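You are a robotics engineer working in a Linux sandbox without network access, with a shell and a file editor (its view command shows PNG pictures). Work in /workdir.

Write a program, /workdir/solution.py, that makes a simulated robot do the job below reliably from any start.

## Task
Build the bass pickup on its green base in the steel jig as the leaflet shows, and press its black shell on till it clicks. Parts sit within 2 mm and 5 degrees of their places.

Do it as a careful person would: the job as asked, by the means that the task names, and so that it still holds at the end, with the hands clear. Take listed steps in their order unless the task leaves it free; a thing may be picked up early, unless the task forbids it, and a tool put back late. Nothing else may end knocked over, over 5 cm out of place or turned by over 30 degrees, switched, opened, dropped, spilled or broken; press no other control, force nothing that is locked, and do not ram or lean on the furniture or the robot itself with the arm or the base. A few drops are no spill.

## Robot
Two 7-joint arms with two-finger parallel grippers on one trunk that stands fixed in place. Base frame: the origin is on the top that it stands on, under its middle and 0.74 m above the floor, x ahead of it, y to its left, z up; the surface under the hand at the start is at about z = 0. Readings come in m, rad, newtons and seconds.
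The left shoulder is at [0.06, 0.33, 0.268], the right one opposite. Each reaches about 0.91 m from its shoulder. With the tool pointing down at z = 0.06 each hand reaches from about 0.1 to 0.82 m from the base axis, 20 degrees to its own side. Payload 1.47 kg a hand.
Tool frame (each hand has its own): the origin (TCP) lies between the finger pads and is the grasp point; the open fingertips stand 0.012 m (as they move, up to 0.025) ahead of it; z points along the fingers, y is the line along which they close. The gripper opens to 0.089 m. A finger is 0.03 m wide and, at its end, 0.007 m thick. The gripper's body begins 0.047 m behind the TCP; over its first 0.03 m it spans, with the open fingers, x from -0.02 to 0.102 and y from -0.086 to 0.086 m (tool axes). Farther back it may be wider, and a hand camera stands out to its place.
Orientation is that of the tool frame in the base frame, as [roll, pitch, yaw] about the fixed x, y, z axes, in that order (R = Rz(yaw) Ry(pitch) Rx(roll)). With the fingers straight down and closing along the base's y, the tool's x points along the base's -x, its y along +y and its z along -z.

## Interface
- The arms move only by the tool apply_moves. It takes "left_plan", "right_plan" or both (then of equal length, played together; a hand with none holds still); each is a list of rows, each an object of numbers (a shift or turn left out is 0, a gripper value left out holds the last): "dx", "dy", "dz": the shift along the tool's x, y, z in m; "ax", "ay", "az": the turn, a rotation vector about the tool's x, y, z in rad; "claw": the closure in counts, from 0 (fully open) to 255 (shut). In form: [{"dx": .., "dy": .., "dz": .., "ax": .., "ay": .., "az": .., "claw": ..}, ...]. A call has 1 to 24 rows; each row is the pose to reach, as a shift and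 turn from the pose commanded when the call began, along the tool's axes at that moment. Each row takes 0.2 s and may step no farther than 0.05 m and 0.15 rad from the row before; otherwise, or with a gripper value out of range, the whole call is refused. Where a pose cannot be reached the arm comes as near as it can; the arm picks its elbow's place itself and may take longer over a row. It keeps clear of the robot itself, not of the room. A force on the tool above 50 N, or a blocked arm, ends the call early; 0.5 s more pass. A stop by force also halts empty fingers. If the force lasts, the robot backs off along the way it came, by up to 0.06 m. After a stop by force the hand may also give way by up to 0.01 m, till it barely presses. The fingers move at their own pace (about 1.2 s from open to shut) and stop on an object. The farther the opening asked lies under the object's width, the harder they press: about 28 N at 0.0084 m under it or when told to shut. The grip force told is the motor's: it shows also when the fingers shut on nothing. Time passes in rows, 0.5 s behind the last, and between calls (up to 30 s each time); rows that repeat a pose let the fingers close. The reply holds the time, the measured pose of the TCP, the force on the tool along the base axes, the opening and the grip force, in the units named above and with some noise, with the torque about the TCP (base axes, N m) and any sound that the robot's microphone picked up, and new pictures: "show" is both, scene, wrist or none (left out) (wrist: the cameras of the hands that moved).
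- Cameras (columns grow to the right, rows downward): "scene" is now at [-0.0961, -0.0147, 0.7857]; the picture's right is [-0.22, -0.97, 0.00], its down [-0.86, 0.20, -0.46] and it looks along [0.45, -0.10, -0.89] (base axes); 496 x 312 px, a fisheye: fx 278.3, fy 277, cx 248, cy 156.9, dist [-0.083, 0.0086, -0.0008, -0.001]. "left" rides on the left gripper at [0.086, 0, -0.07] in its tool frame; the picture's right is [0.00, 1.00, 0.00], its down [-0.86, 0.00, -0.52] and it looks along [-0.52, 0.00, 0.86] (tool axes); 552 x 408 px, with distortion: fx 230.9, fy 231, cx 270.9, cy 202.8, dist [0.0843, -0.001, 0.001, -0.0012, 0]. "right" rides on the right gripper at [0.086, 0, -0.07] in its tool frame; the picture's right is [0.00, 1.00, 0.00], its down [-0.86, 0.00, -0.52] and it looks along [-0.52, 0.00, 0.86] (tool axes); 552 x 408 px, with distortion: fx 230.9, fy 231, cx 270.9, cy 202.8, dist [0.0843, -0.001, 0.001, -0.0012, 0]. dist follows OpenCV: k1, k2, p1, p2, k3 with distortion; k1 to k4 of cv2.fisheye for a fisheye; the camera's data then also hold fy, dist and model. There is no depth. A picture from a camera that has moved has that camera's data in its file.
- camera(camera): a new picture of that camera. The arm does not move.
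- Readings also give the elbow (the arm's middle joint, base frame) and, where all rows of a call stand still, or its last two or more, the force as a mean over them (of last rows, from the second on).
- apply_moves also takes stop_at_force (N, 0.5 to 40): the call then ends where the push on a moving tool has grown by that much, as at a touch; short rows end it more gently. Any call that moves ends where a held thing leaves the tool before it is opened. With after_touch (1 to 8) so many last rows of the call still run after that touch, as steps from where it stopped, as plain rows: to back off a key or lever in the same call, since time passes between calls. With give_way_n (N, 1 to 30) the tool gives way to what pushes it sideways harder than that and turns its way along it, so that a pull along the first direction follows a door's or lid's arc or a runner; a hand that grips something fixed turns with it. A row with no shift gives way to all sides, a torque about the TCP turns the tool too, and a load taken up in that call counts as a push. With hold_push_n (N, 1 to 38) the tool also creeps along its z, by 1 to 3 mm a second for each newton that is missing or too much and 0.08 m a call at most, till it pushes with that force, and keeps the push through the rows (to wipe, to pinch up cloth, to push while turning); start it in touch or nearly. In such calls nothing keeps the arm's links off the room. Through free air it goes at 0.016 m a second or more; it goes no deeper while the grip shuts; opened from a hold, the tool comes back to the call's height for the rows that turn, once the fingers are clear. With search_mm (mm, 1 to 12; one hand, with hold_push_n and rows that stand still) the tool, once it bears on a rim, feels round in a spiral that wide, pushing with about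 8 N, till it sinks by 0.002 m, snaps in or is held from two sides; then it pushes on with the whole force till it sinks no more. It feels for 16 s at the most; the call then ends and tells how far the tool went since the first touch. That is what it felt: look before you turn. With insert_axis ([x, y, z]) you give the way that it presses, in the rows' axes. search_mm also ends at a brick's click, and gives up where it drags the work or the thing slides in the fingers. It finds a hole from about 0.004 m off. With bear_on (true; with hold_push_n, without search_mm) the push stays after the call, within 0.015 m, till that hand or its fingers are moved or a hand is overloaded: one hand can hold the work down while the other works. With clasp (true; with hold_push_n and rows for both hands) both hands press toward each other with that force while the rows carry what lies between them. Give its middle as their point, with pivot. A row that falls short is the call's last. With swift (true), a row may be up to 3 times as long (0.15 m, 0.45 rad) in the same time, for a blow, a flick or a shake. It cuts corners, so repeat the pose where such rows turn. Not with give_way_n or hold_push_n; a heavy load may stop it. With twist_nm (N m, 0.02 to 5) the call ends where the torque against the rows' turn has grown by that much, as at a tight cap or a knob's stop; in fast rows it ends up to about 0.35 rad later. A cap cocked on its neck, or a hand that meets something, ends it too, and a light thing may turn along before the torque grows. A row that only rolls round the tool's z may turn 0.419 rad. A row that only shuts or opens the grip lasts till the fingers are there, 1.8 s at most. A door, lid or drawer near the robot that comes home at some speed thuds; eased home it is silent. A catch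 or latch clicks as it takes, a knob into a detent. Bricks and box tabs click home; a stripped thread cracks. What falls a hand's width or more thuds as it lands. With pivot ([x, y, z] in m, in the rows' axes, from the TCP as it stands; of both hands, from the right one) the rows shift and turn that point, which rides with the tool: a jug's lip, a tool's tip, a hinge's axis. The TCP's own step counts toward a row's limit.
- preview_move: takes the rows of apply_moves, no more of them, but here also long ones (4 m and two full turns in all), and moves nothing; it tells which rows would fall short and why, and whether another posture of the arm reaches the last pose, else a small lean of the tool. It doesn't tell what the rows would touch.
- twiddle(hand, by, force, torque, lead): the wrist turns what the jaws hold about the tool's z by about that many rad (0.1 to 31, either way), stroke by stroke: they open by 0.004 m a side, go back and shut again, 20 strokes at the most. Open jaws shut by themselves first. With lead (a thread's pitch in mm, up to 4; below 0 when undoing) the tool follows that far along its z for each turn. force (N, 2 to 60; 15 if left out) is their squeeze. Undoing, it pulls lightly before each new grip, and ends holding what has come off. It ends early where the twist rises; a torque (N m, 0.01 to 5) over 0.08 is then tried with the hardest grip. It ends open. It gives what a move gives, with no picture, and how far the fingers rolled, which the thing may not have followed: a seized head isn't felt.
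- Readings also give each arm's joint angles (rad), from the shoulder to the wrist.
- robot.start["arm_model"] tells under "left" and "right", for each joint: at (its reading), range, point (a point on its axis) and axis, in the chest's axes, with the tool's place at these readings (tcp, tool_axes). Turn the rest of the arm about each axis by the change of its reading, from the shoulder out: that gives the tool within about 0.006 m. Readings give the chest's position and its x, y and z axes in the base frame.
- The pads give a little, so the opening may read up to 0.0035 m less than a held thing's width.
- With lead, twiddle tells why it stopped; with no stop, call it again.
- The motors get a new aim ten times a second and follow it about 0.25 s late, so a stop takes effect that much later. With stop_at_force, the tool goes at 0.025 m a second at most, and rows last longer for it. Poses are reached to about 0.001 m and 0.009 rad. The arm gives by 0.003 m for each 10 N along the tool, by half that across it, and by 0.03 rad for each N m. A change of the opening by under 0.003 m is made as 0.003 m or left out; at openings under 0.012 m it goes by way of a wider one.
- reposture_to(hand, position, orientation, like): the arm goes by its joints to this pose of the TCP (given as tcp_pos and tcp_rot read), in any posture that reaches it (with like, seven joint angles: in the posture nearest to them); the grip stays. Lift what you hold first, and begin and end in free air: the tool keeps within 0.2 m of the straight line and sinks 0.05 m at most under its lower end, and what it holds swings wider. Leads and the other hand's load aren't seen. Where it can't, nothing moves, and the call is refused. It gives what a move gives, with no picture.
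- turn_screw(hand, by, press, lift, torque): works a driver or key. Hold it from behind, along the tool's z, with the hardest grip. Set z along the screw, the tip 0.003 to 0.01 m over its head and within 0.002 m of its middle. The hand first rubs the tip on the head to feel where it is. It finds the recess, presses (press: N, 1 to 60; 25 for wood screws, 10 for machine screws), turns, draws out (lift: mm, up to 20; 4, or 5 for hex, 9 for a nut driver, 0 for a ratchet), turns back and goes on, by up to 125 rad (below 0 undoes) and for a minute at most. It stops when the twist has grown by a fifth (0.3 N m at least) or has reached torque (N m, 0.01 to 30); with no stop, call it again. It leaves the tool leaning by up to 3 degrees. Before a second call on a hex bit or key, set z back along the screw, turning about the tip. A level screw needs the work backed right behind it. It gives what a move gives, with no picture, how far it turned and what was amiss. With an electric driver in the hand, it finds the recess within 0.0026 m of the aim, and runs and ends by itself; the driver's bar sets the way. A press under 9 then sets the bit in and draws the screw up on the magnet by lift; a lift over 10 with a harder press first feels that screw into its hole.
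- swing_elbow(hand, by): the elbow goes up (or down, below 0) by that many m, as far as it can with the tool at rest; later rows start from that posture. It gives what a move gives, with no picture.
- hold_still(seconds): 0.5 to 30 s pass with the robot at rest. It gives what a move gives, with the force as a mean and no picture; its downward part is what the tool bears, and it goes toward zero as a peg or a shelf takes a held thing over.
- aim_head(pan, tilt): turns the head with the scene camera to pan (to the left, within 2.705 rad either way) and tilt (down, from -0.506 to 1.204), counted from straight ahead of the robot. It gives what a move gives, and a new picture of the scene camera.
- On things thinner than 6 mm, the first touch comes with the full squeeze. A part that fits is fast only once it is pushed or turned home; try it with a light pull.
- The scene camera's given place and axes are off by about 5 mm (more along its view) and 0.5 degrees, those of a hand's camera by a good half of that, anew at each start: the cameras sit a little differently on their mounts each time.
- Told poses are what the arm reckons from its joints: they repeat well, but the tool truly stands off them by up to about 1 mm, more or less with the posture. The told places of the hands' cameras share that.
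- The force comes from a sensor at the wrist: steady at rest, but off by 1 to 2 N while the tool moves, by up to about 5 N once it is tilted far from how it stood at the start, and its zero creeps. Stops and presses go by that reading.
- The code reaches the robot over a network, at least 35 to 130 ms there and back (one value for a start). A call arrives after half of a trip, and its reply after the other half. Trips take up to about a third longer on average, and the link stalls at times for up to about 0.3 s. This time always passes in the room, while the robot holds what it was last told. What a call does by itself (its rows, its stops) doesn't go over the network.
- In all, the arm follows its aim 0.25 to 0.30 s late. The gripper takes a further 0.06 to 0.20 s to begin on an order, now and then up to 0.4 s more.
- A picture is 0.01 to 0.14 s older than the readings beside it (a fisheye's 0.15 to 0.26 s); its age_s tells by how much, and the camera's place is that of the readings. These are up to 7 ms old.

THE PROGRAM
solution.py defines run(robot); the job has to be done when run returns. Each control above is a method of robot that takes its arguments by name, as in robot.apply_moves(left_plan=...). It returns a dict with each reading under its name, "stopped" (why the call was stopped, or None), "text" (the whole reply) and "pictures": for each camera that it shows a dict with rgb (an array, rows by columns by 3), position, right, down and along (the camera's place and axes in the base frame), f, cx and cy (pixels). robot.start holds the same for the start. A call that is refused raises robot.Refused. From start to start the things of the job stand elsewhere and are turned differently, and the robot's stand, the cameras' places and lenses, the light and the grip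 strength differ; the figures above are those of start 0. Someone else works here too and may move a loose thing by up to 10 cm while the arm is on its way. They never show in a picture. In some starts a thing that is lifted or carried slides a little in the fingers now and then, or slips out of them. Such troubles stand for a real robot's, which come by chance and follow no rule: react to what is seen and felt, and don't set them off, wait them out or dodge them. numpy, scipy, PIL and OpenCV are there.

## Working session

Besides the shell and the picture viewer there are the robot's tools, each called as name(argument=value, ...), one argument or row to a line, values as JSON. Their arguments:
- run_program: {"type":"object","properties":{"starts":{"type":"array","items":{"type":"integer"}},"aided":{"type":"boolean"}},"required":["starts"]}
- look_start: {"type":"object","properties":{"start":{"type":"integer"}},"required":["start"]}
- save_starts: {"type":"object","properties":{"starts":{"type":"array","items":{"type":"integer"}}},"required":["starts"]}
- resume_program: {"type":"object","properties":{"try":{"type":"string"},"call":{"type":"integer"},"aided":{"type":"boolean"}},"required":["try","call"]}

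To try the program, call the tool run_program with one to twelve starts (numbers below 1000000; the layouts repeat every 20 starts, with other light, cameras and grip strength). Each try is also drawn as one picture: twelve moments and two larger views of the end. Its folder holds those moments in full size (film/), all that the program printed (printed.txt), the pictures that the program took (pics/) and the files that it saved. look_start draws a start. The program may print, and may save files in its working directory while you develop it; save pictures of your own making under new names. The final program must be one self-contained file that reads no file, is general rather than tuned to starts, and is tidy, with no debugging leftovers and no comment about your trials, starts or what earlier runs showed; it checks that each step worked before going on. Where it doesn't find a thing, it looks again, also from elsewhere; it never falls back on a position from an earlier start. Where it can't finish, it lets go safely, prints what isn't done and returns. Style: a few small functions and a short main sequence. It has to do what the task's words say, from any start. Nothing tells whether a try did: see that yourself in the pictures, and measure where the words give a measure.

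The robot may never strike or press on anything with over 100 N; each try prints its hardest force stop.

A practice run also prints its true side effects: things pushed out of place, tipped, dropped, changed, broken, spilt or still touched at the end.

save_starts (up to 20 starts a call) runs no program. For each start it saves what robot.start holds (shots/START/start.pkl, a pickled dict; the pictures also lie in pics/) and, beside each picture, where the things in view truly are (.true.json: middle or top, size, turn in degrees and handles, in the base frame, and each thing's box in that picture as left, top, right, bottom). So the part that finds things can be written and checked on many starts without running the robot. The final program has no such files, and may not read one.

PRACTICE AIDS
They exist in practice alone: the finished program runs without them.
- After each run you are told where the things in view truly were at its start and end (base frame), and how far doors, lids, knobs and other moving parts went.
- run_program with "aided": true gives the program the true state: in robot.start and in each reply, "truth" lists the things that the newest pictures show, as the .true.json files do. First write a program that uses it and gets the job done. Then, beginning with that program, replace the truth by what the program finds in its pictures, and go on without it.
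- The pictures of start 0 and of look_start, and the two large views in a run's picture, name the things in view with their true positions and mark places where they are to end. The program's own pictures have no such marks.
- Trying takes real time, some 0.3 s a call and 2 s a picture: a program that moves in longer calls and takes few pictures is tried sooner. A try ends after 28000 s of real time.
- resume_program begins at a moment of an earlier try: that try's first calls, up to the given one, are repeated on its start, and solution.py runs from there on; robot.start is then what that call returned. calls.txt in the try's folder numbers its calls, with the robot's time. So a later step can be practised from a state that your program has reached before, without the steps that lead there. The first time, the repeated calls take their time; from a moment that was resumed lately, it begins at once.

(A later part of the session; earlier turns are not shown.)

```bash
cd /workdir; ls runs/003_start0/pics; cat runs/003_start0/printed.txt | grep go; cat > dev/mont.py <<'EOF'
import sys, cv2, numpy as np
def mont(files, out, cols=2, scale=1.5, rot=True):
    ims=[]
    for f in files:
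        im=cv2.imread(f)
        if rot and 'scene' not in f: im=im[::-1,::-1].copy()
        im=cv2.resize(im,None,fx=scale,fy=scale,interpolation=cv2.INTER_CUBIC)
        cv2.putText(im,f.split('/')[-1],(5,20),0,0.6,(0,255,255),2)
        ims.append(im)
    H=max(i.shape[0] for i in ims); W=max(i.shape[1] for i in ims)
    ims=[cv2.copyMakeBorder(i,0,H-i.shape[0],0,W-i.shape[1],cv2.BORDER_CONSTANT) for i in ims]
    while len(ims)%cols: ims.append(ims[0]*0)
    cv2.imwrite(out,np.vstack([np.hstack(ims[i:i+cols]) for i in range(0,len(ims),cols)]))
if __name__=='__main__':
    mont(sys.argv[4:],sys.argv[1],int(sys.argv[2]),float(sys.argv[3]))
EOF
python3 dev/mont.py tmp/a.png 2 1.7 runs/003_start0/pics/00[2468]_left.png
```

```text
000_left.json
000_left.png
000_right.json
000_right.png
000_scene.json
000_scene.png
002_left.json
002_left.png
004_left.json
004_left.png
006_left.json
006_left.png
008_left.json
008_left.png
011_left.json
011_left.png
013_left.json
013_left.png
015_left.json
015_left.png
017_left.json
017_left.png
020_left.json
020_left.png
022_left.json
022_left.png
024_left.json
024_left.png
029_left.json
029_left.png
032_left.json
032_left.png
035_scene.json
035_scene.png
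036_scene.json
036_scene.png
left go [0.44 0.1  0.2 ] err [-0.1  0.   0.8] [ 0.19  0.17 -0.14] F [0.2, 0.5, 0.2] w 0.0889 q [0.672, -0.227, -0.061, 2.459, -0.354, 0.653, -2.279] el [0.0501, 0.3419, 0.5649] None
left go [0.47 0.1  0.27] err [-0.7 -0.3 -0.3] [ 0.03 -0.23 -0.19] F [0.4, 0.8, 0.0] w 0.0889 q [0.637, -0.295, -0.033, 2.379, -0.463, 0.684, -2.236] el [0.033, 0.3519, 0.5638] None
left go [0.44 0.   0.2 ] err [ 1.3 -0.2  0. ] [-0.09 -0.17  0.35] F [0.1, 0.6, 0.2] w 0.0889 q [0.717, -0.007, 0.073, 2.218, -0.384, 0.716, -2.079] el [0.095, 0.2941, 0.561] None
left go [0.47 0.   0.27] err [-0.1  0.3 -0.8] [-0.18  0.17 -0.01] F [0.1, 0.7, -0.3] w 0.0889 q [0.703, -0.072, 0.08, 2.138, -0.492, 0.77, -2.054] el [0.0811, 0.306, 0.564] None
left go [0.28 0.04 0.15] err [-0.5  0.5  0.4] [ 0.21 -0.06 -0.02] F [0.0, -0.1, 0.1] w 0.0889 q [0.836, -0.25, 0.087, 2.539, 0.024, 0.853, -2.236] el [0.0419, 0.3429, 0.5649] None
left go [0.28 0.04 0.07] err [ 0.3 -0.1  0.7] [-0.09  0.29  0.09] F [0.1, 0.0, 0.2] w 0.0889 q [0.829, -0.051, 0.093, 2.62, 0.017, 0.574, -2.234] el [0.0819, 0.2989, 0.563] None
left go [0.241 0.04  0.07 ] err [-0.7  0.4 -0.6] [-0.21 -0.29 -0.21] F [0.1, 0.2, 0.1] w 0.0889 q [0.873, -0.124, 0.147, 2.705, 0.03, 0.552, -2.152] el [0.064, 0.313, 0.5651] None
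left go [0.28 0.04 0.07] err [ 0.2 -0.4 -0.1] [0.03 0.34 0.02] F [0.3, -0.3, 0.2] w 0.0889 q [0.728, 0.23, -0.005, 2.258, 0.396, 1.114, -2.679] el [0.1478, 0.252, 0.5412] None
left go [0.374 0.057 0.07 ] err [ 0.8 -0.1  0.9] [0.09 0.   0.21] F [-0.3, 0.2, 0.0] w 0.0889 q [0.771, 0.099, -0.056, 2.433, 0.007, 0.611, -2.429] el [0.1199, 0.2749, 0.554] None
left go [0.293 0.259 0.12 ] err [0.5 0.  0.2] [-0.09 -0.29 -0.26] F [0.1, 0.1, 0.2] w 0.0889 q [0.553, -0.709, -0.295, 2.951, -0.248, 0.887, -2.663] el [-0.0621, 0.4231, 0.523] None
left go [0.293 0.259 0.06 ] err [-0.1 -0.1  0.2] [0.09 0.29 0.32] F [-0.2, 0.4, 0.0] w 0.0889 q [0.559, -0.469, -0.346, 3.019, -0.278, 0.59, -2.655] el [-0.0051, 0.392, 0.552] None
left go [0.293 0.259 0.12 ] err [ 0.   0.1 -0.6] [-0.09 -0.4  -0.21] F [-0.1, 0.1, -0.1] w 0.0889 q [0.559, -0.712, -0.304, 2.955, -0.257, 0.885, -2.658] el [-0.0619, 0.4252, 0.5231] None
left go [ 0.263 -0.085  0.12 ] err [-0.4  1.3 -0.3] [ 0.09 -0.   -0.09] F [0.1, 0.1, 0.2] w 0.0889 q [0.991, 0.122, 0.126, 2.231, -0.023, 0.794, -2.011] el [0.102, 0.2531, 0.5531] None
left go [ 0.263 -0.085  0.05 ] err [-0.6 -0.6  0.1] [ 0.21  0.11 -0.09] F [0.2, 0.1, 0.1] w 0.0889 q [0.988, 0.278, 0.127, 2.265, -0.061, 0.607, -1.981] el [0.1259, 0.2179, 0.5361] None
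left go [0.3  0.14 0.12] err [-0.7 -0.5 -1.1] [-0.09 -0.11  0.32] F [-0.1, 0.3, 0.1] w 0.0889 q [0.728, -0.394, -0.058, 2.77, -0.031, 0.763, -2.44] el [0.0139, 0.375, 0.5589] None
left go [0.305 0.14  0.05 ] err [-0.2  0.3 -0.5] [-0.09  0.23 -0.21] F [0.1, 0.3, 0.0] w 0.0889 q [0.733, -0.148, -0.082, 2.815, -0.017, 0.478, -2.478] el [0.0689, 0.3279, 0.566] None
left go [0.3  0.25 0.25] err [-0.3  0.   0.1] [-0.09 -0.06  0.21] F [-0.1, 0.3, 0.0] w 0.0889 q [0.578, -0.824, -0.197, 2.632, -0.148, 1.323, -2.66] el [-0.0848, 0.4372, 0.505] None
```

View /workdir/tmp/a.png

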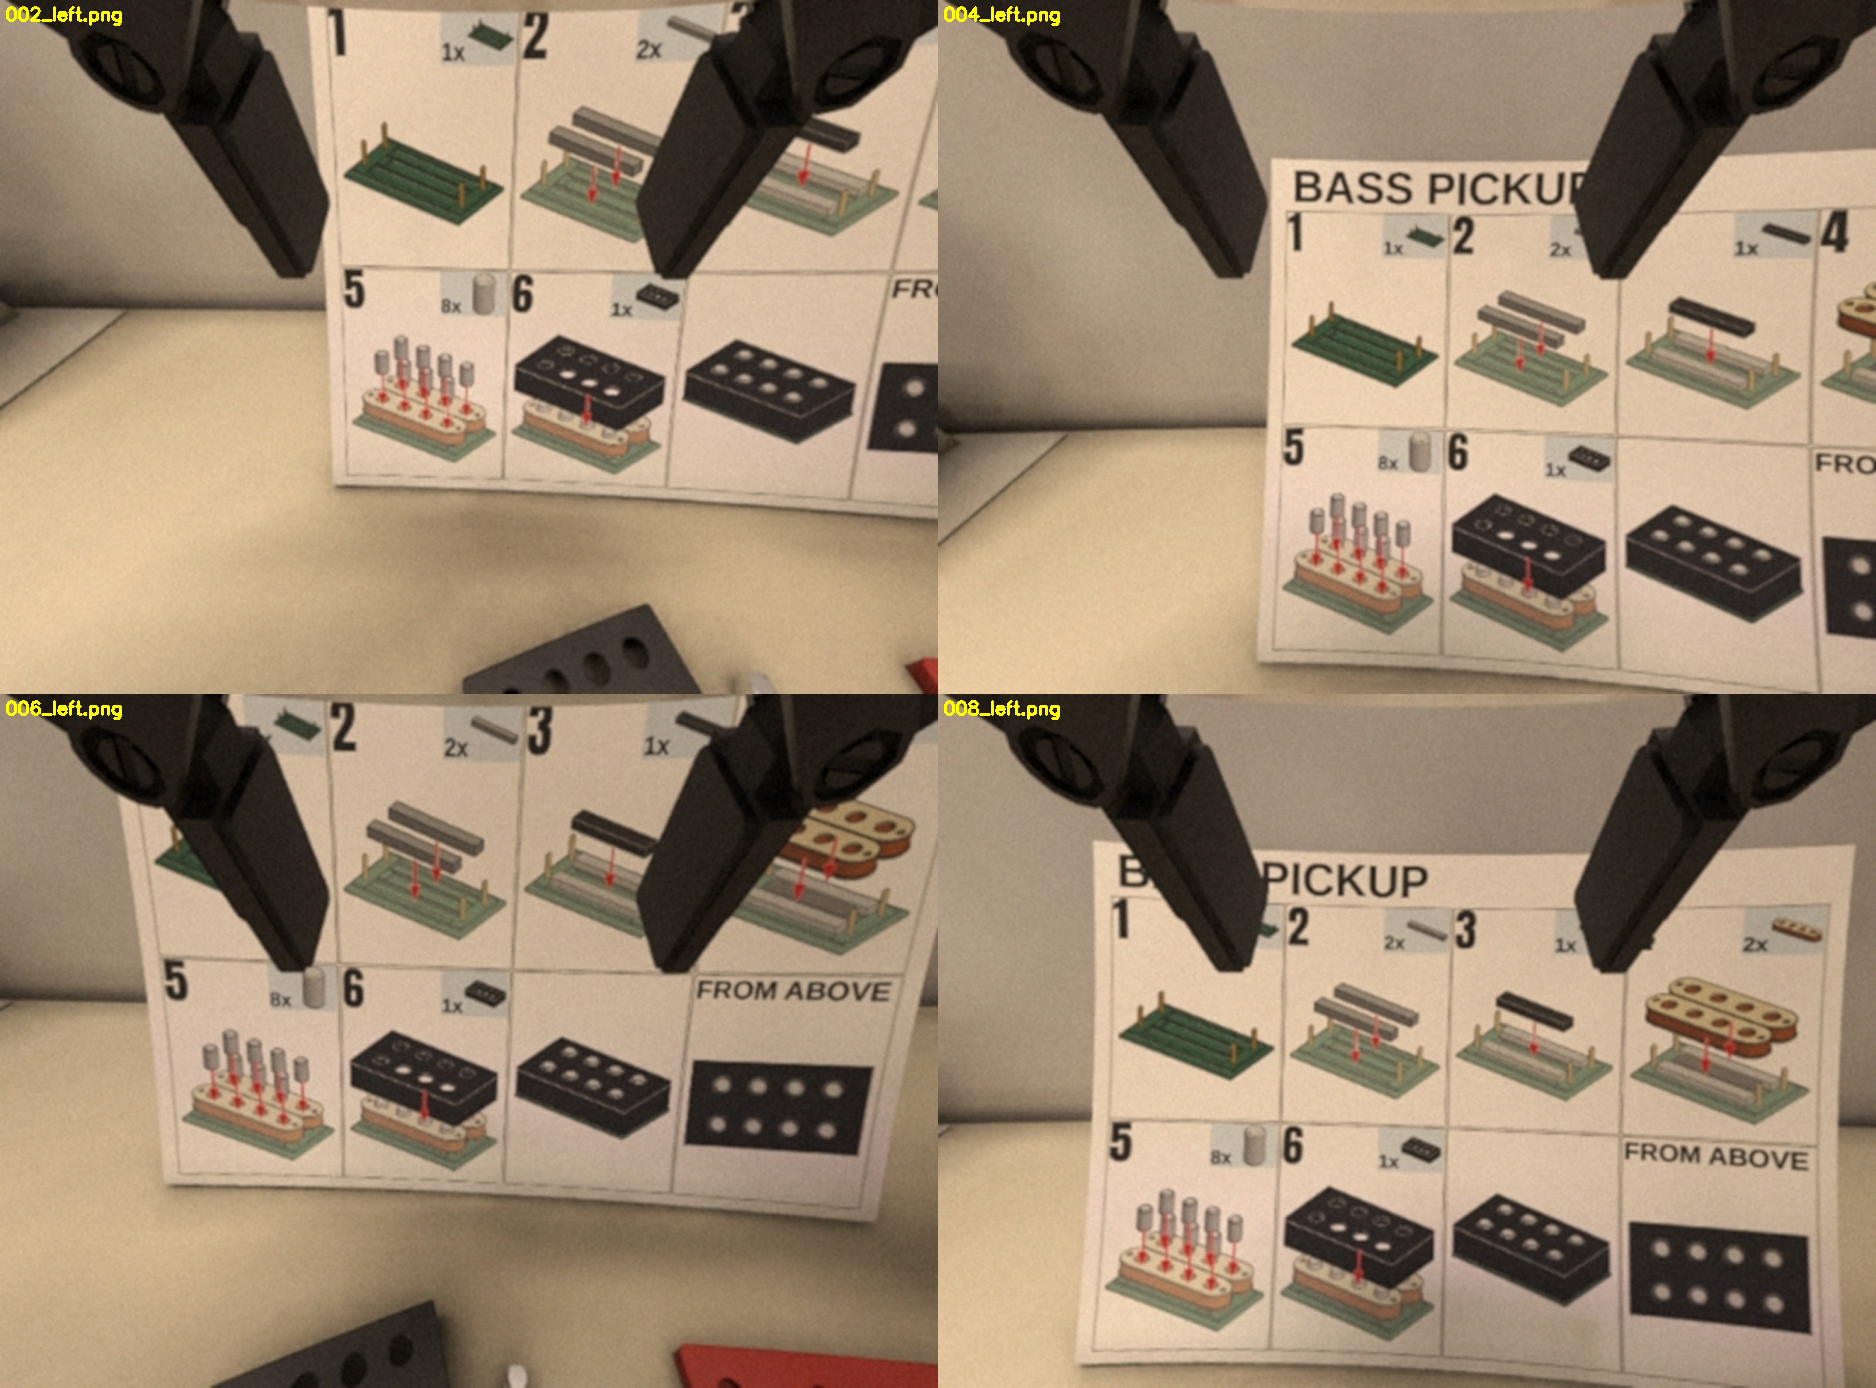

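```bash
cd /workdir; P=runs/003_start0/pics; python3 dev/mont.py tmp/a.png 2 1.7 $P/011_left.png $P/013_left.png $P/015_left.png $P/017_left.png; python3 dev/mont.py tmp/b.png 2 1.7 $P/020_left.png $P/024_left.png $P/029_left.png $P/032_left.png;  python3 dev/mont.py tmp/c.png 2 2 $P/035_scene.png $P/036_scene.png
```

```text
(no output)
```

View /workdir/tmp/a.png

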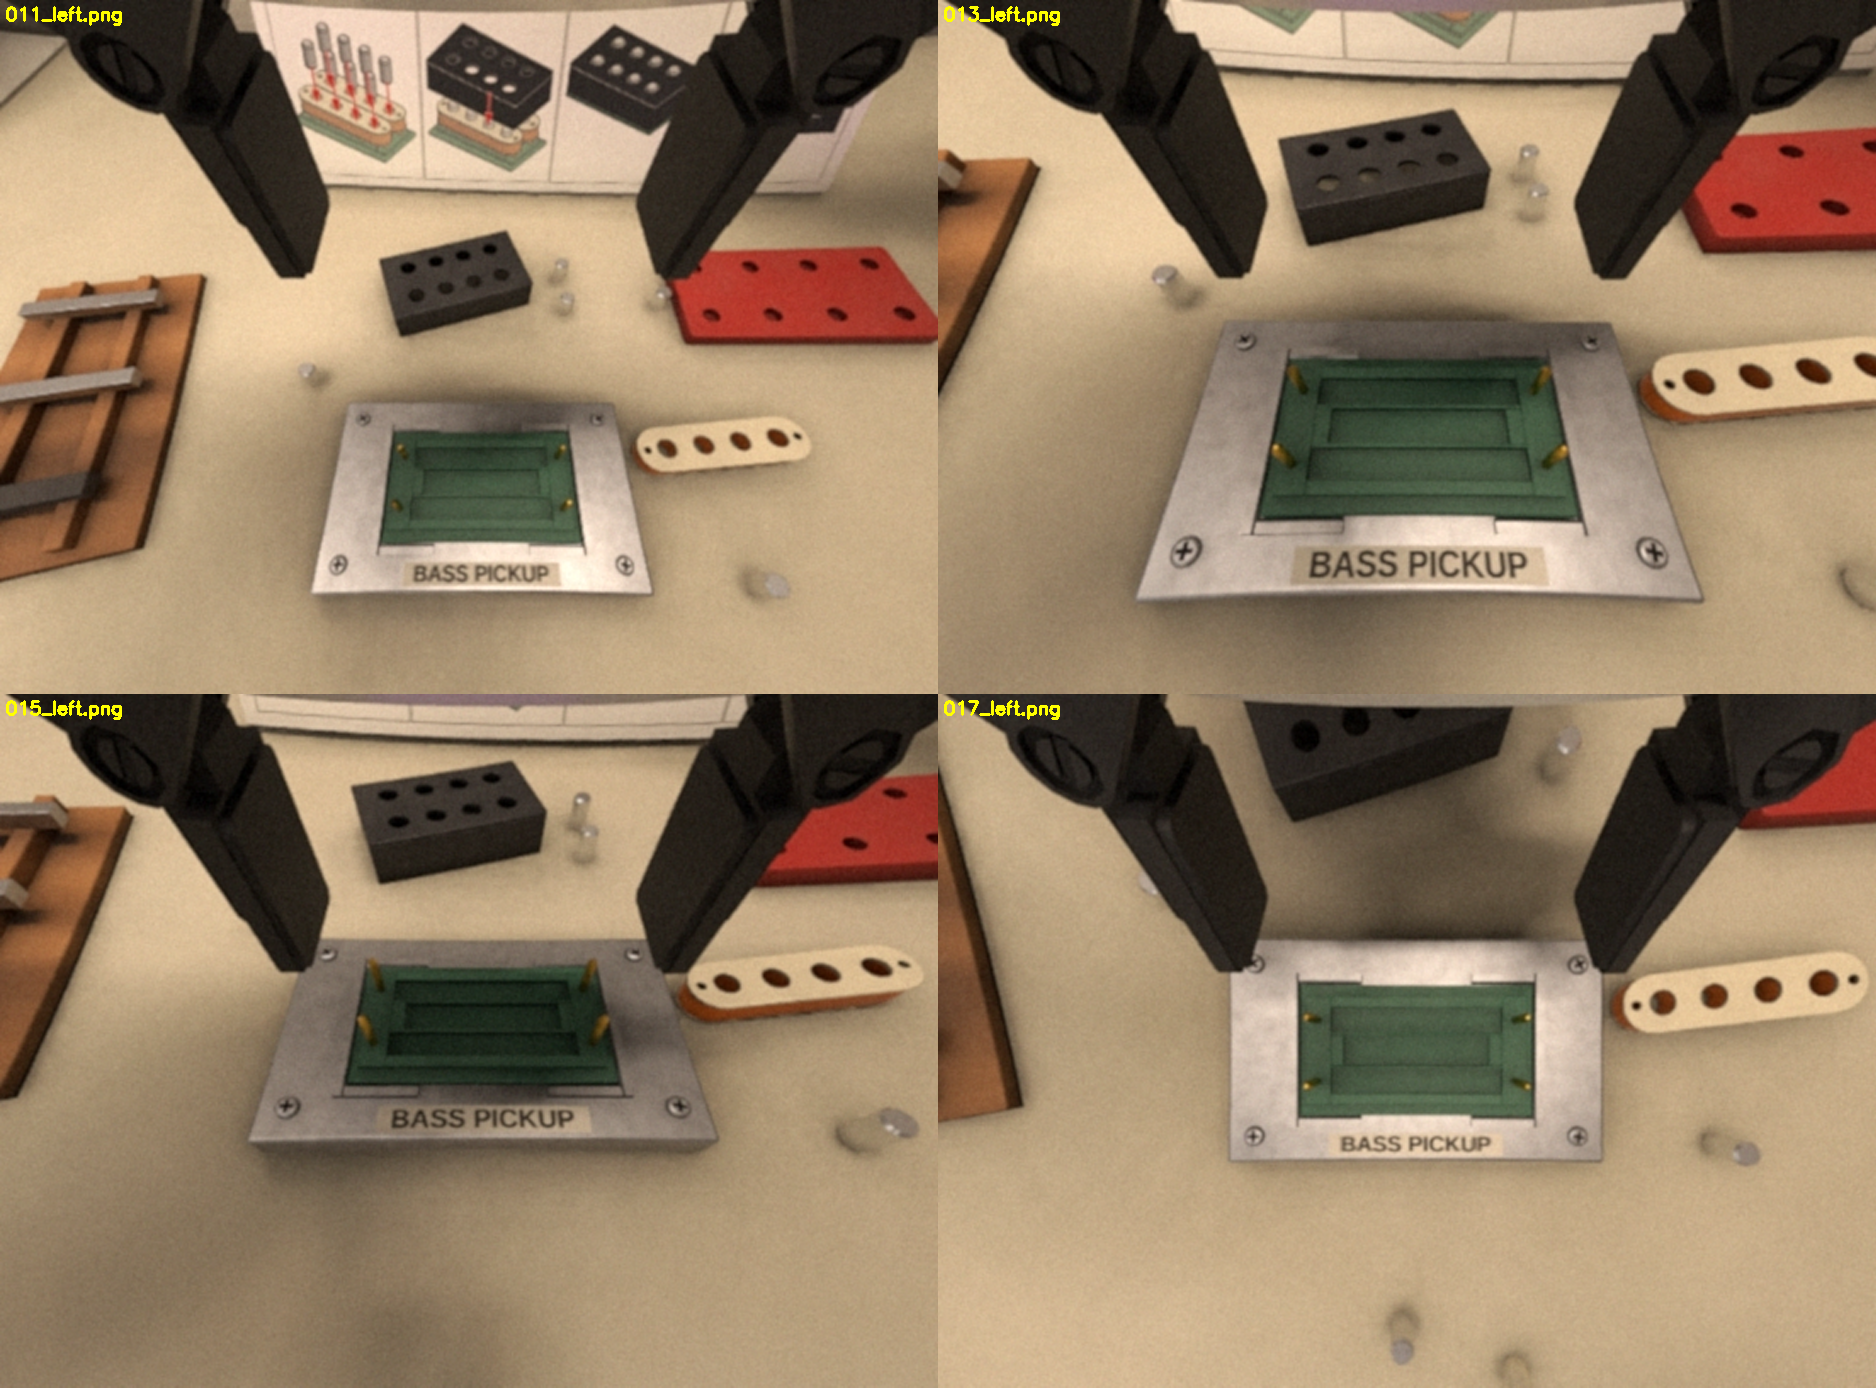

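View /workdir/tmp/b.png

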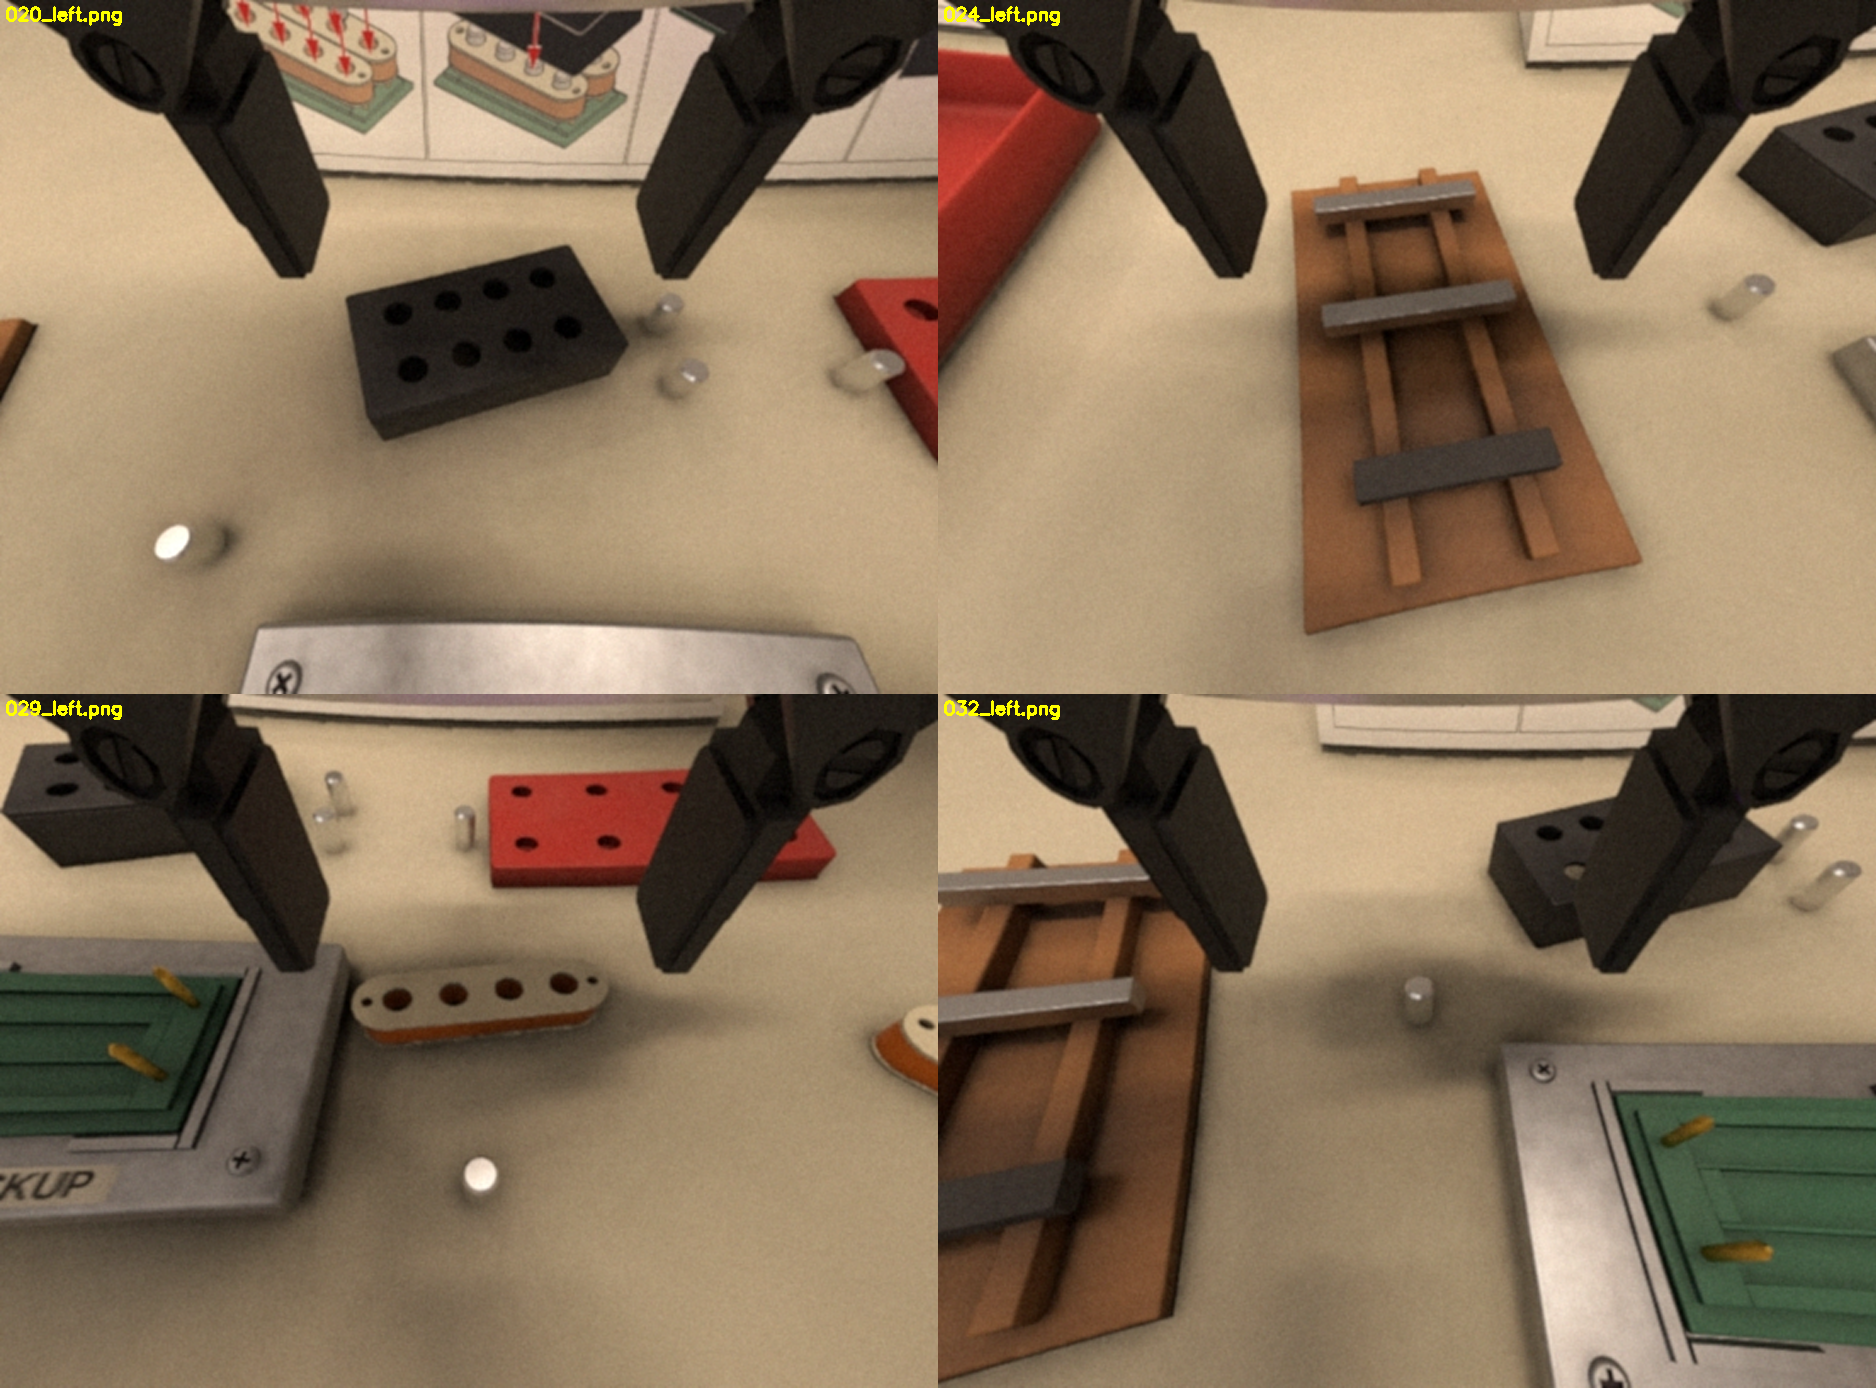

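View /workdir/tmp/c.png

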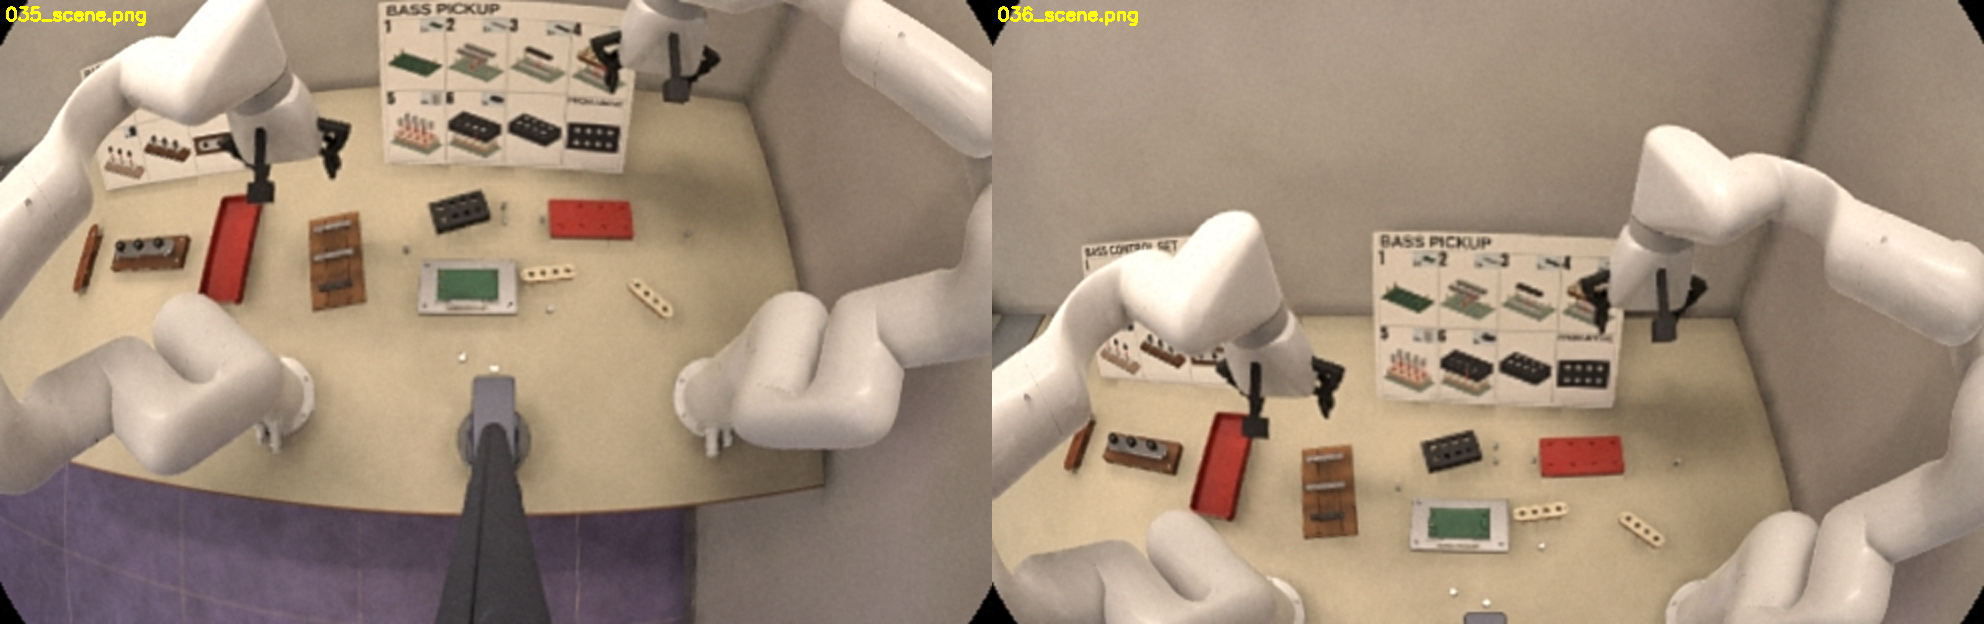

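```bash
cd /workdir; cat > dev/kin.py <<'EOF'
import numpy as np
from scipy.spatial.transform import Rotation as Rot
def rotm(a, t):
    K = np.array([[0,-a[2],a[1]],[a[2],0,-a[0]],[-a[1],a[0],0]])
    return np.eye(3)+np.sin(t)*K+(1-np.cos(t))*K@K
class Kin:
    def __init__(s, start, h):
        m = start['arm_model'][h]
        c = np.array(start['chest position'])
        s.at=np.array(m['at']); s.rng=np.array(m['range']); s.P=np.array(m['point'])+c; s.A=np.array(m['axis']); s.A/=np.linalg.norm(s.A,axis=1)[:,None]
        s.tcp=np.array(m['tcp'])+c; s.R0=np.array(m['tool_axes']).T
    def fk(s,q):
        R=np.eye(3); t=np.zeros(3); P=[];A=[]
        for i in range(7):
            P.append(R@s.P[i]+t); A.append(R@s.A[i])
            r=rotm(s.A[i],q[i]-s.at[i])
            t=t+R@(s.P[i]-r@s.P[i]); R=R@r
        return R@s.tcp+t, R@s.R0, np.array(P), np.array(A)
    def step(s,q,p,R,W=np.ones(7),it=10):
        q=np.array(q,float)
        for _ in range(it):
            pp,RR,P,A=s.fk(q)
            e=np.r_[p-pp,Rot.from_matrix(R@RR.T).as_rotvec()]
            J=np.vstack([np.cross(A,pp-P).T,A.T])
            q+=W*(J.T@np.linalg.solve(J*W@J.T+1e-6*np.eye(6),e))
        return q
EOF
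python3 - <<'EOF'
import sys,pickle,re,numpy as np
sys.path.insert(0,'/workdir/dev')
from kin import *; from base import down
np.set_printoptions(precision=3,suppress=True,linewidth=150)
d=pickle.load(open('/workdir/shots/0/start.pkl','rb'))
for h in ('left','right'):
    k=Kin(d,h); p,R,P,A=k.fk(np.zeros(7)); print(h,p,'\n',R,'\n',np.c_[P,A])
k=Kin(d,'left')
q=np.array(d['left_joint angles'])
for l in open('/workdir/runs/003_start0/printed.txt'):
    m=re.search(r'q (\[.*?\])',l)
    if not m or ' go ' not in l: continue
    q1=np.array(eval(m.group(1)))
    p0,R0,_,_=k.fk(q); p1,R1,_,_=k.fk(q1)
    qq=q.copy()
    rv=Rot.from_matrix(R0.T@R1).as_rotvec()
    for f in np.linspace(0,1,11)[1:]:
        qq=k.step(qq,p0+f*(p1-p0),R0@Rot.from_rotvec(rv*f).as_matrix(),it=3)
    print(p1,q1,qq-q1)
    q=q1
for s in range(20):
    d=pickle.load(open(f'/workdir/shots/{s}/start.pkl','rb'))
    print(s,d['left_joint angles'],d['right_joint angles'],d['right_elbow'], d['left_tcp_rot'],d['right_tcp_rot'], [ (round(p['f'],1),p['rgb'].shape[:2]) for p in d['pictures'].values()])
EOF
```

```text
left [-0.041  0.33   1.15 ] 
 [[-1.  0.  0.]
 [-0. -1. -0.]
 [-0. -0.  1.]] 
 [[ 0.06   0.33   0.268  0.     0.    -1.   ]
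 [ 0.06   0.33   0.268  0.     1.     0.   ]
 [ 0.06   0.33   0.561 -0.     0.    -1.   ]
 [ 0.113  0.33   0.561 -0.     1.     0.   ]
 [ 0.035  0.33   0.903 -0.     0.    -1.   ]
 [ 0.035  0.33   0.903 -0.     1.     0.   ]
 [-0.041  0.33   1.    -0.     0.    -1.   ]]
right [-0.041 -0.33   1.15 ] 
 [[-1. -0. -0.]
 [ 0. -1.  0.]
 [-0.  0.  1.]] 
 [[ 0.06  -0.33   0.268  0.     0.     1.   ]
 [ 0.06  -0.33   0.268 -0.     1.     0.   ]
 [ 0.06  -0.33   0.561 -0.    -0.     1.   ]
 [ 0.113 -0.33   0.561  0.     1.    -0.   ]
 [ 0.035 -0.33   0.903  0.     0.     1.   ]
 [ 0.035 -0.33   0.903  0.     1.     0.   ]
 [-0.041 -0.33   1.    -0.     0.     1.   ]]
[0.44 0.1  0.2 ] [ 0.672 -0.227 -0.061  2.459 -0.354  0.653 -2.279] [ 0.004 -0.    -0.004 -0.    -0.001  0.     0.001]
[0.469 0.1   0.269] [ 0.637 -0.295 -0.033  2.379 -0.463  0.684 -2.236] [ 0.001 -0.    -0.001 -0.    -0.     0.     0.   ]
[0.442 0.001 0.2  ] [ 0.717 -0.007  0.073  2.218 -0.384  0.716 -2.079] [ 0.003  0.    -0.003 -0.    -0.     0.     0.   ]
[0.47  0.001 0.269] [ 0.703 -0.072  0.08   2.138 -0.492  0.77  -2.054] [ 0.007  0.    -0.007 -0.    -0.001  0.     0.   ]
[0.279 0.041 0.151] [ 0.836 -0.25   0.087  2.539  0.024  0.853 -2.236] [ 0.01   0.    -0.01   0.    -0.003 -0.     0.003]
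[0.28 0.04 0.07] [ 0.829 -0.051  0.093  2.62   0.017  0.574 -2.234] [ 0.004  0.    -0.004  0.    -0.    -0.     0.   ]
[0.241 0.04  0.07 ] [ 0.873 -0.124  0.147  2.705  0.03   0.552 -2.152] [ 0.002  0.    -0.002  0.    -0.    -0.     0.   ]
[0.28  0.039 0.07 ] [ 0.728  0.23  -0.005  2.258  0.396  1.114 -2.679] [ 0.013  0.    -0.014 -0.     0.003  0.001 -0.002]
[0.375 0.057 0.071] [ 0.771  0.099 -0.056  2.433  0.007  0.611 -2.429] [ 0.017  0.    -0.017 -0.     0.003  0.    -0.002]
[0.294 0.259 0.12 ] [ 0.553 -0.709 -0.295  2.951 -0.248  0.887 -2.663] [-0.046  0.007  0.052  0.002  0.044 -0.007 -0.034]
[0.293 0.259 0.06 ] [ 0.559 -0.469 -0.346  3.019 -0.278  0.59  -2.655] [-0.004  0.     0.005  0.     0.004 -0.    -0.003]
[0.293 0.259 0.119] [ 0.559 -0.712 -0.304  2.955 -0.257  0.885 -2.658] [-0.003  0.001  0.004  0.     0.003 -0.001 -0.002]
[ 0.263 -0.083  0.119] [ 0.991  0.122  0.126  2.231 -0.023  0.794 -2.011] [ 0.005 -0.    -0.006  0.     0.001 -0.    -0.001]
[ 0.263 -0.085  0.05 ] [ 0.988  0.278  0.127  2.265 -0.061  0.607 -1.981] [ 0.011 -0.    -0.011  0.     0.005 -0.    -0.004]
[0.299 0.139 0.119] [ 0.728 -0.394 -0.058  2.77  -0.031  0.763 -2.44 ] [ 0.017 -0.    -0.018 -0.    -0.01   0.     0.008]
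[0.305 0.141 0.049] [ 0.733 -0.148 -0.082  2.815 -0.017  0.478 -2.478] [-0.002  0.     0.002  0.     0.001 -0.    -0.   ]
[0.3  0.25 0.25] [ 0.578 -0.824 -0.197  2.632 -0.148  1.323 -2.66 ] [-0.008  0.001  0.006  0.     0.004 -0.001 -0.005]
0 [0.674, -0.255, -0.253, 2.241, -0.07, 1.148, -2.684] [1.115, -0.435, -0.649, 2.213, -0.269, 1.292, -2.555] [0.0509, -0.4199, 0.5511] [-3.142, 0.0, -3.141] [3.141, 0.002, -3.14] [(278.3, (312, 496)), (230.9, (408, 552)), (230.9, (408, 552))]
1 [1.309, -0.84, -0.986, 2.117, -0.668, 1.574, -2.625] [0.649, -0.159, 0.054, 2.037, 0.009, 1.262, -2.443] [0.0631, -0.3241, 0.5659] [-3.141, 0.002, -3.14] [3.141, 0.0, -3.14] [(278.3, (312, 496)), (230.9, (408, 552)), (230.9, (408, 552))]
2 [0.607, -0.161, 0.091, 1.901, 0.016, 1.398, -2.447] [0.948, -0.48, -0.524, 2.208, -0.237, 1.363, -2.618] [0.026, -0.4221, 0.5491] [-3.138, 0.002, -3.141] [3.142, 0.0, 3.142] [(278.3, (312, 496)), (230.9, (408, 552)), (230.9, (408, 552))]
3 [0.501, -0.038, 0.058, 1.937, 0.002, 1.243, -2.583] [1.058, -0.648, -0.637, 2.306, -0.374, 1.395, -2.548] [0.017, -0.4699, 0.527] [3.141, 0.0, 3.142] [3.142, 0.0, 3.142] [(278.3, (312, 496)), (230.9, (408, 552)), (230.9, (408, 552))]
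4 [0.412, 0.096, 0.255, 1.721, -0.024, 1.328, -2.47] [-1.035, -0.428, 0.712, 2.241, 0.291, 1.244, 2.677] [0.0459, -0.2392, 0.5508] [3.142, 0.0, -3.142] [3.142, 0.0, -3.14] [(278.3, (312, 496)), (230.9, (408, 552)), (230.9, (408, 552))]
5 [-0.874, -0.475, 0.599, 2.171, 0.265, 1.377, 2.761] [0.641, -0.218, 0.026, 1.943, 0.005, 1.415, -2.477] [0.049, -0.3361, 0.5652] [3.141, 0.0, -3.142] [-3.142, 0.002, 3.14] [(278.3, (312, 496)), (230.9, (408, 552)), (230.9, (408, 552))]
6 [0.501, 0.0, 0.079, 1.953, 0.0, 1.189, -2.562] [-1.127, -0.269, 0.73, 1.92, 0.176, 1.422, 2.7] [0.0751, -0.279, 0.561] [-3.142, 0.0, -3.142] [-3.138, 0.002, 3.142] [(278.3, (312, 496)), (230.9, (408, 552)), (230.9, (408, 552))]
7 [0.712, -0.127, -0.204, 2.04, -0.028, 1.229, -2.621] [1.367, -0.614, -0.827, 2.227, -0.447, 1.379, -2.412] [0.0702, -0.4749, 0.528] [3.14, -0.002, -3.139] [-3.142, 0.002, -3.14] [(278.3, (312, 496)), (230.9, (408, 552)), (230.9, (408, 552))]
8 [1.073, -0.503, -0.422, 2.183, -0.201, 1.424, -2.412] [0.822, -0.15, -0.319, 2.082, -0.051, 1.203, -2.618] [0.0759, -0.337, 0.5651] [-3.141, 0.0, -3.142] [-3.141, 0.0, -3.141] [(278.3, (312, 496)), (230.9, (408, 552)), (230.9, (408, 552))]
9 [0.695, -0.227, -0.028, 1.92, -0.007, 1.449, -2.473] [1.269, -0.794, -0.744, 2.271, -0.506, 1.52, -2.417] [0.0399, -0.5139, 0.5011] [3.142, 0.0, 3.142] [-3.14, 0.001, -3.141] [(278.3, (312, 496)), (230.9, (408, 552)), (230.9, (408, 552))]
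10 [0.698, -0.19, -0.227, 2.108, -0.045, 1.218, -2.651] [0.958, -0.466, -0.532, 2.215, -0.236, 1.342, -2.613] [0.0289, -0.42, 0.5499] [-3.141, 0.002, 3.142] [3.141, 0.0, -3.14] [(278.3, (312, 496)), (230.9, (408, 552)), (230.9, (408, 552))]
11 [0.375, 0.099, 0.267, 1.936, -0.03, 1.108, -2.487] [-1.004, -0.436, 0.785, 2.18, 0.316, 1.293, 2.784] [0.0431, -0.2341, 0.549] [-3.141, 0.0, -3.142] [-3.141, 0.0, 3.141] [(278.3, (312, 496)), (230.9, (408, 552)), (230.9, (408, 552))]
12 [0.698, -0.169, -0.22, 2.117, -0.04, 1.19, -2.644] [0.763, -0.353, -0.583, 2.279, -0.208, 1.169, -2.847] [0.037, -0.3919, 0.5579] [-3.142, 0.0, 3.141] [3.141, -0.002, 3.138] [(278.3, (312, 496)), (230.9, (408, 552)), (230.9, (408, 552))]
13 [0.653, -0.382, -0.288, 2.278, -0.113, 1.234, -2.719] [0.979, -0.34, -0.319, 2.164, -0.11, 1.302, -2.436] [0.0452, -0.3811, 0.5609] [3.141, 0.0, -3.141] [-3.141, 0.0, -3.14] [(278.3, (312, 496)), (230.9, (408, 552)), (230.9, (408, 552))]
14 [0.679, -0.321, -0.267, 2.14, -0.087, 1.311, -2.693] [1.051, -0.41, -0.574, 2.119, -0.223, 1.377, -2.583] [0.047, -0.4099, 0.5539] [-3.141, 0.002, 3.141] [3.141, 0.0, -3.14] [(278.3, (312, 496)), (230.9, (408, 552)), (230.9, (408, 552))]
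15 [0.464, -0.08, 0.059, 2.026, 0.005, 1.196, -2.62] [1.073, -0.646, -0.637, 2.281, -0.372, 1.415, -2.545] [0.0199, -0.47, 0.528] [3.142, 0.002, -3.14] [3.142, 0.0, -3.14] [(278.3, (312, 496)), (230.9, (408, 552)), (230.9, (408, 552))]
16 [0.667, -0.305, -0.269, 2.257, -0.086, 1.182, -2.7] [0.965, -0.372, -0.319, 2.176, -0.119, 1.321, -2.443] [0.039, -0.3889, 0.5589] [3.141, 0.0, -3.142] [3.142, 0.0, 3.14] [(278.3, (312, 496)), (230.9, (408, 552)), (230.9, (408, 552))]
17 [1.066, -0.407, -0.396, 2.126, -0.157, 1.396, -2.416] [0.614, -0.579, -0.325, 2.288, -0.178, 1.412, -2.773] [-0.0269, -0.412, 0.54] [3.14, 0.0, 3.141] [-3.141, 0.0, -3.141] [(278.3, (312, 496)), (230.9, (408, 552)), (230.9, (408, 552))]
18 [0.552, -0.115, 0.173, 1.894, 0.021, 1.36, -2.421] [-1.002, -0.62, 0.639, 2.251, 0.358, 1.421, 2.628] [0.013, -0.1991, 0.5309] [-3.142, 0.0, 3.142] [3.141, 0.0, -3.142] [(278.3, (312, 496)), (230.9, (408, 552)), (230.9, (408, 552))]
19 [0.653, 0.281, 0.124, 1.698, -0.038, 1.166, -2.354] [-1.15, -0.363, 0.665, 2.145, 0.23, 1.293, 2.559] [0.0632, -0.2569, 0.557] [3.14, 0.0, -3.14] [-3.141, 0.0, -3.14] [(278.3, (312, 496)), (230.9, (408, 552)), (230.9, (408, 552))]
```

```bash
cd /workdir; cat > dev/cam.py <<'EOF'
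import numpy as np, cv2, json
def load(path):
    d=json.load(open(path.replace('.png','.json')))
    d['rgb']=cv2.imread(path)[...,::-1].copy()
    for k in ('position','right','down','along','dist'): d[k]=np.array(d[k],float)
    return d
def proj(c,P):
    P=np.asarray(P,float)
    v=(P-c['position'])@np.array([c['right'],c['down'],c['along']]).T
    k=c['dist']
    if c['model']=='fisheye':
        r=np.hypot(v[...,0],v[...,1])+1e-12; t=np.arctan2(r,v[...,2]); t2=t*t
        s=t*(1+t2*(k[0]+t2*(k[1]+t2*(k[2]+t2*k[3]))))/r
        x,y=v[...,0]*s,v[...,1]*s
    else:
        z=np.maximum(v[...,2],1e-4)
        a,b=v[...,0]/z,v[...,1]/z; r2=a*a+b*b
        s=1+r2*(k[0]+r2*(k[1]+r2*k[4]))
        x=a*s+2*k[2]*a*b+k[3]*(r2+2*a*a); y=b*s+k[2]*(r2+2*b*b)+2*k[3]*a*b
        bad=(r2>3)|(v[...,2]<1e-3); x=np.where(bad,-9,x)
    return np.stack([c['f']*x+c['cx'],c['fy']*y+c['cy']],-1)
def ray(c,uv):
    uv=np.asarray(uv,float).reshape(-1,1,2)
    K=np.array([[c['f'],0,c['cx']],[0,c['fy'],c['cy']],[0,0,1]])
    n=cv2.fisheye.undistortPoints(uv,K,c['dist']) if c['model']=='fisheye' else cv2.undistortPointsIter(uv,K,c['dist'],None,None,(3,30,1e-9))
    n=n.reshape(-1,2)
    return n[:,:1]*c['right']+n[:,1:]*c['down']+c['along']
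def hit(c,uv,z):
    r=ray(c,uv); return c['position']+r*((z-c['position'][2])/r[:,2:])
def top(c,x0,x1,y0,y1,z,res):
    X,Y=np.meshgrid(np.arange(x1,x0,-res),np.arange(y1,y0,-res),indexing='ij')
    uv=proj(c,np.stack([X,Y,X*0+z],-1)).astype(np.float32)
    return cv2.remap(c['rgb'],uv[...,0],uv[...,1],cv2.INTER_CUBIC)
EOF
python3 - <<'EOF'
import sys,pickle,re,numpy as np,cv2
sys.path.insert(0,'/workdir/dev')
from kin import *; from cam import *
np.set_printoptions(precision=3,suppress=True,linewidth=150)
c=load('/workdir/runs/003_start0/pics/035_scene.png')
print(hit(c,[[411,243],[374,50],[398,150],[247,188],[229,220],[265,220],[247,237],[237,189],[257,189],[337,198],[157,198]],0))
ims=[]
for s in (0,11,4,17):
    d=pickle.load(open(f'/workdir/shots/{s}/start.pkl','rb'))
    c=d['pictures']['scene']; S=2
    im=cv2.resize(c['rgb'],None,fx=S,fy=S,interpolation=cv2.INTER_CUBIC)
    for h in ('left','right'):
        k=Kin(d,h); p,R,P,A=k.fk(d[h+'_joint angles'])
        def line(a,b,col):
            uv=((proj(c,np.linspace(a,b,10))+.5)*S).astype(np.int32); cv2.polylines(im,[uv],False,col,1)
        pts=[P[0]*[1,1,0],P[0],P[2],P[3],P[4],P[6],p]
        for a,b in zip(pts,pts[1:]): line(a,b,(0,0,255))
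        for j in (1,3,5):
            line(P[j],P[j]+0.1*A[j],(255,0,0)); line(P[j],P[j]-0.1*A[j],(0,160,0))
    ims.append(im)
cv2.imwrite('/workdir/tmp/a.png',np.vstack([np.hstack(ims[:2]),np.hstack(ims[2:])])[...,::-1])
EOF
```

```text
[[-0.102 -0.529  0.   ]
 [ 0.696 -0.543  0.   ]
 [ 0.225 -0.521  0.   ]
 [ 0.102  0.003  0.   ]
 [ 0.007  0.054  0.   ]
 [ 0.007 -0.048  0.   ]
 [-0.042  0.003  0.   ]
 [ 0.099  0.032  0.   ]
 [ 0.099 -0.026  0.   ]
 [ 0.067 -0.266  0.   ]
 [ 0.066  0.272  0.   ]]
```

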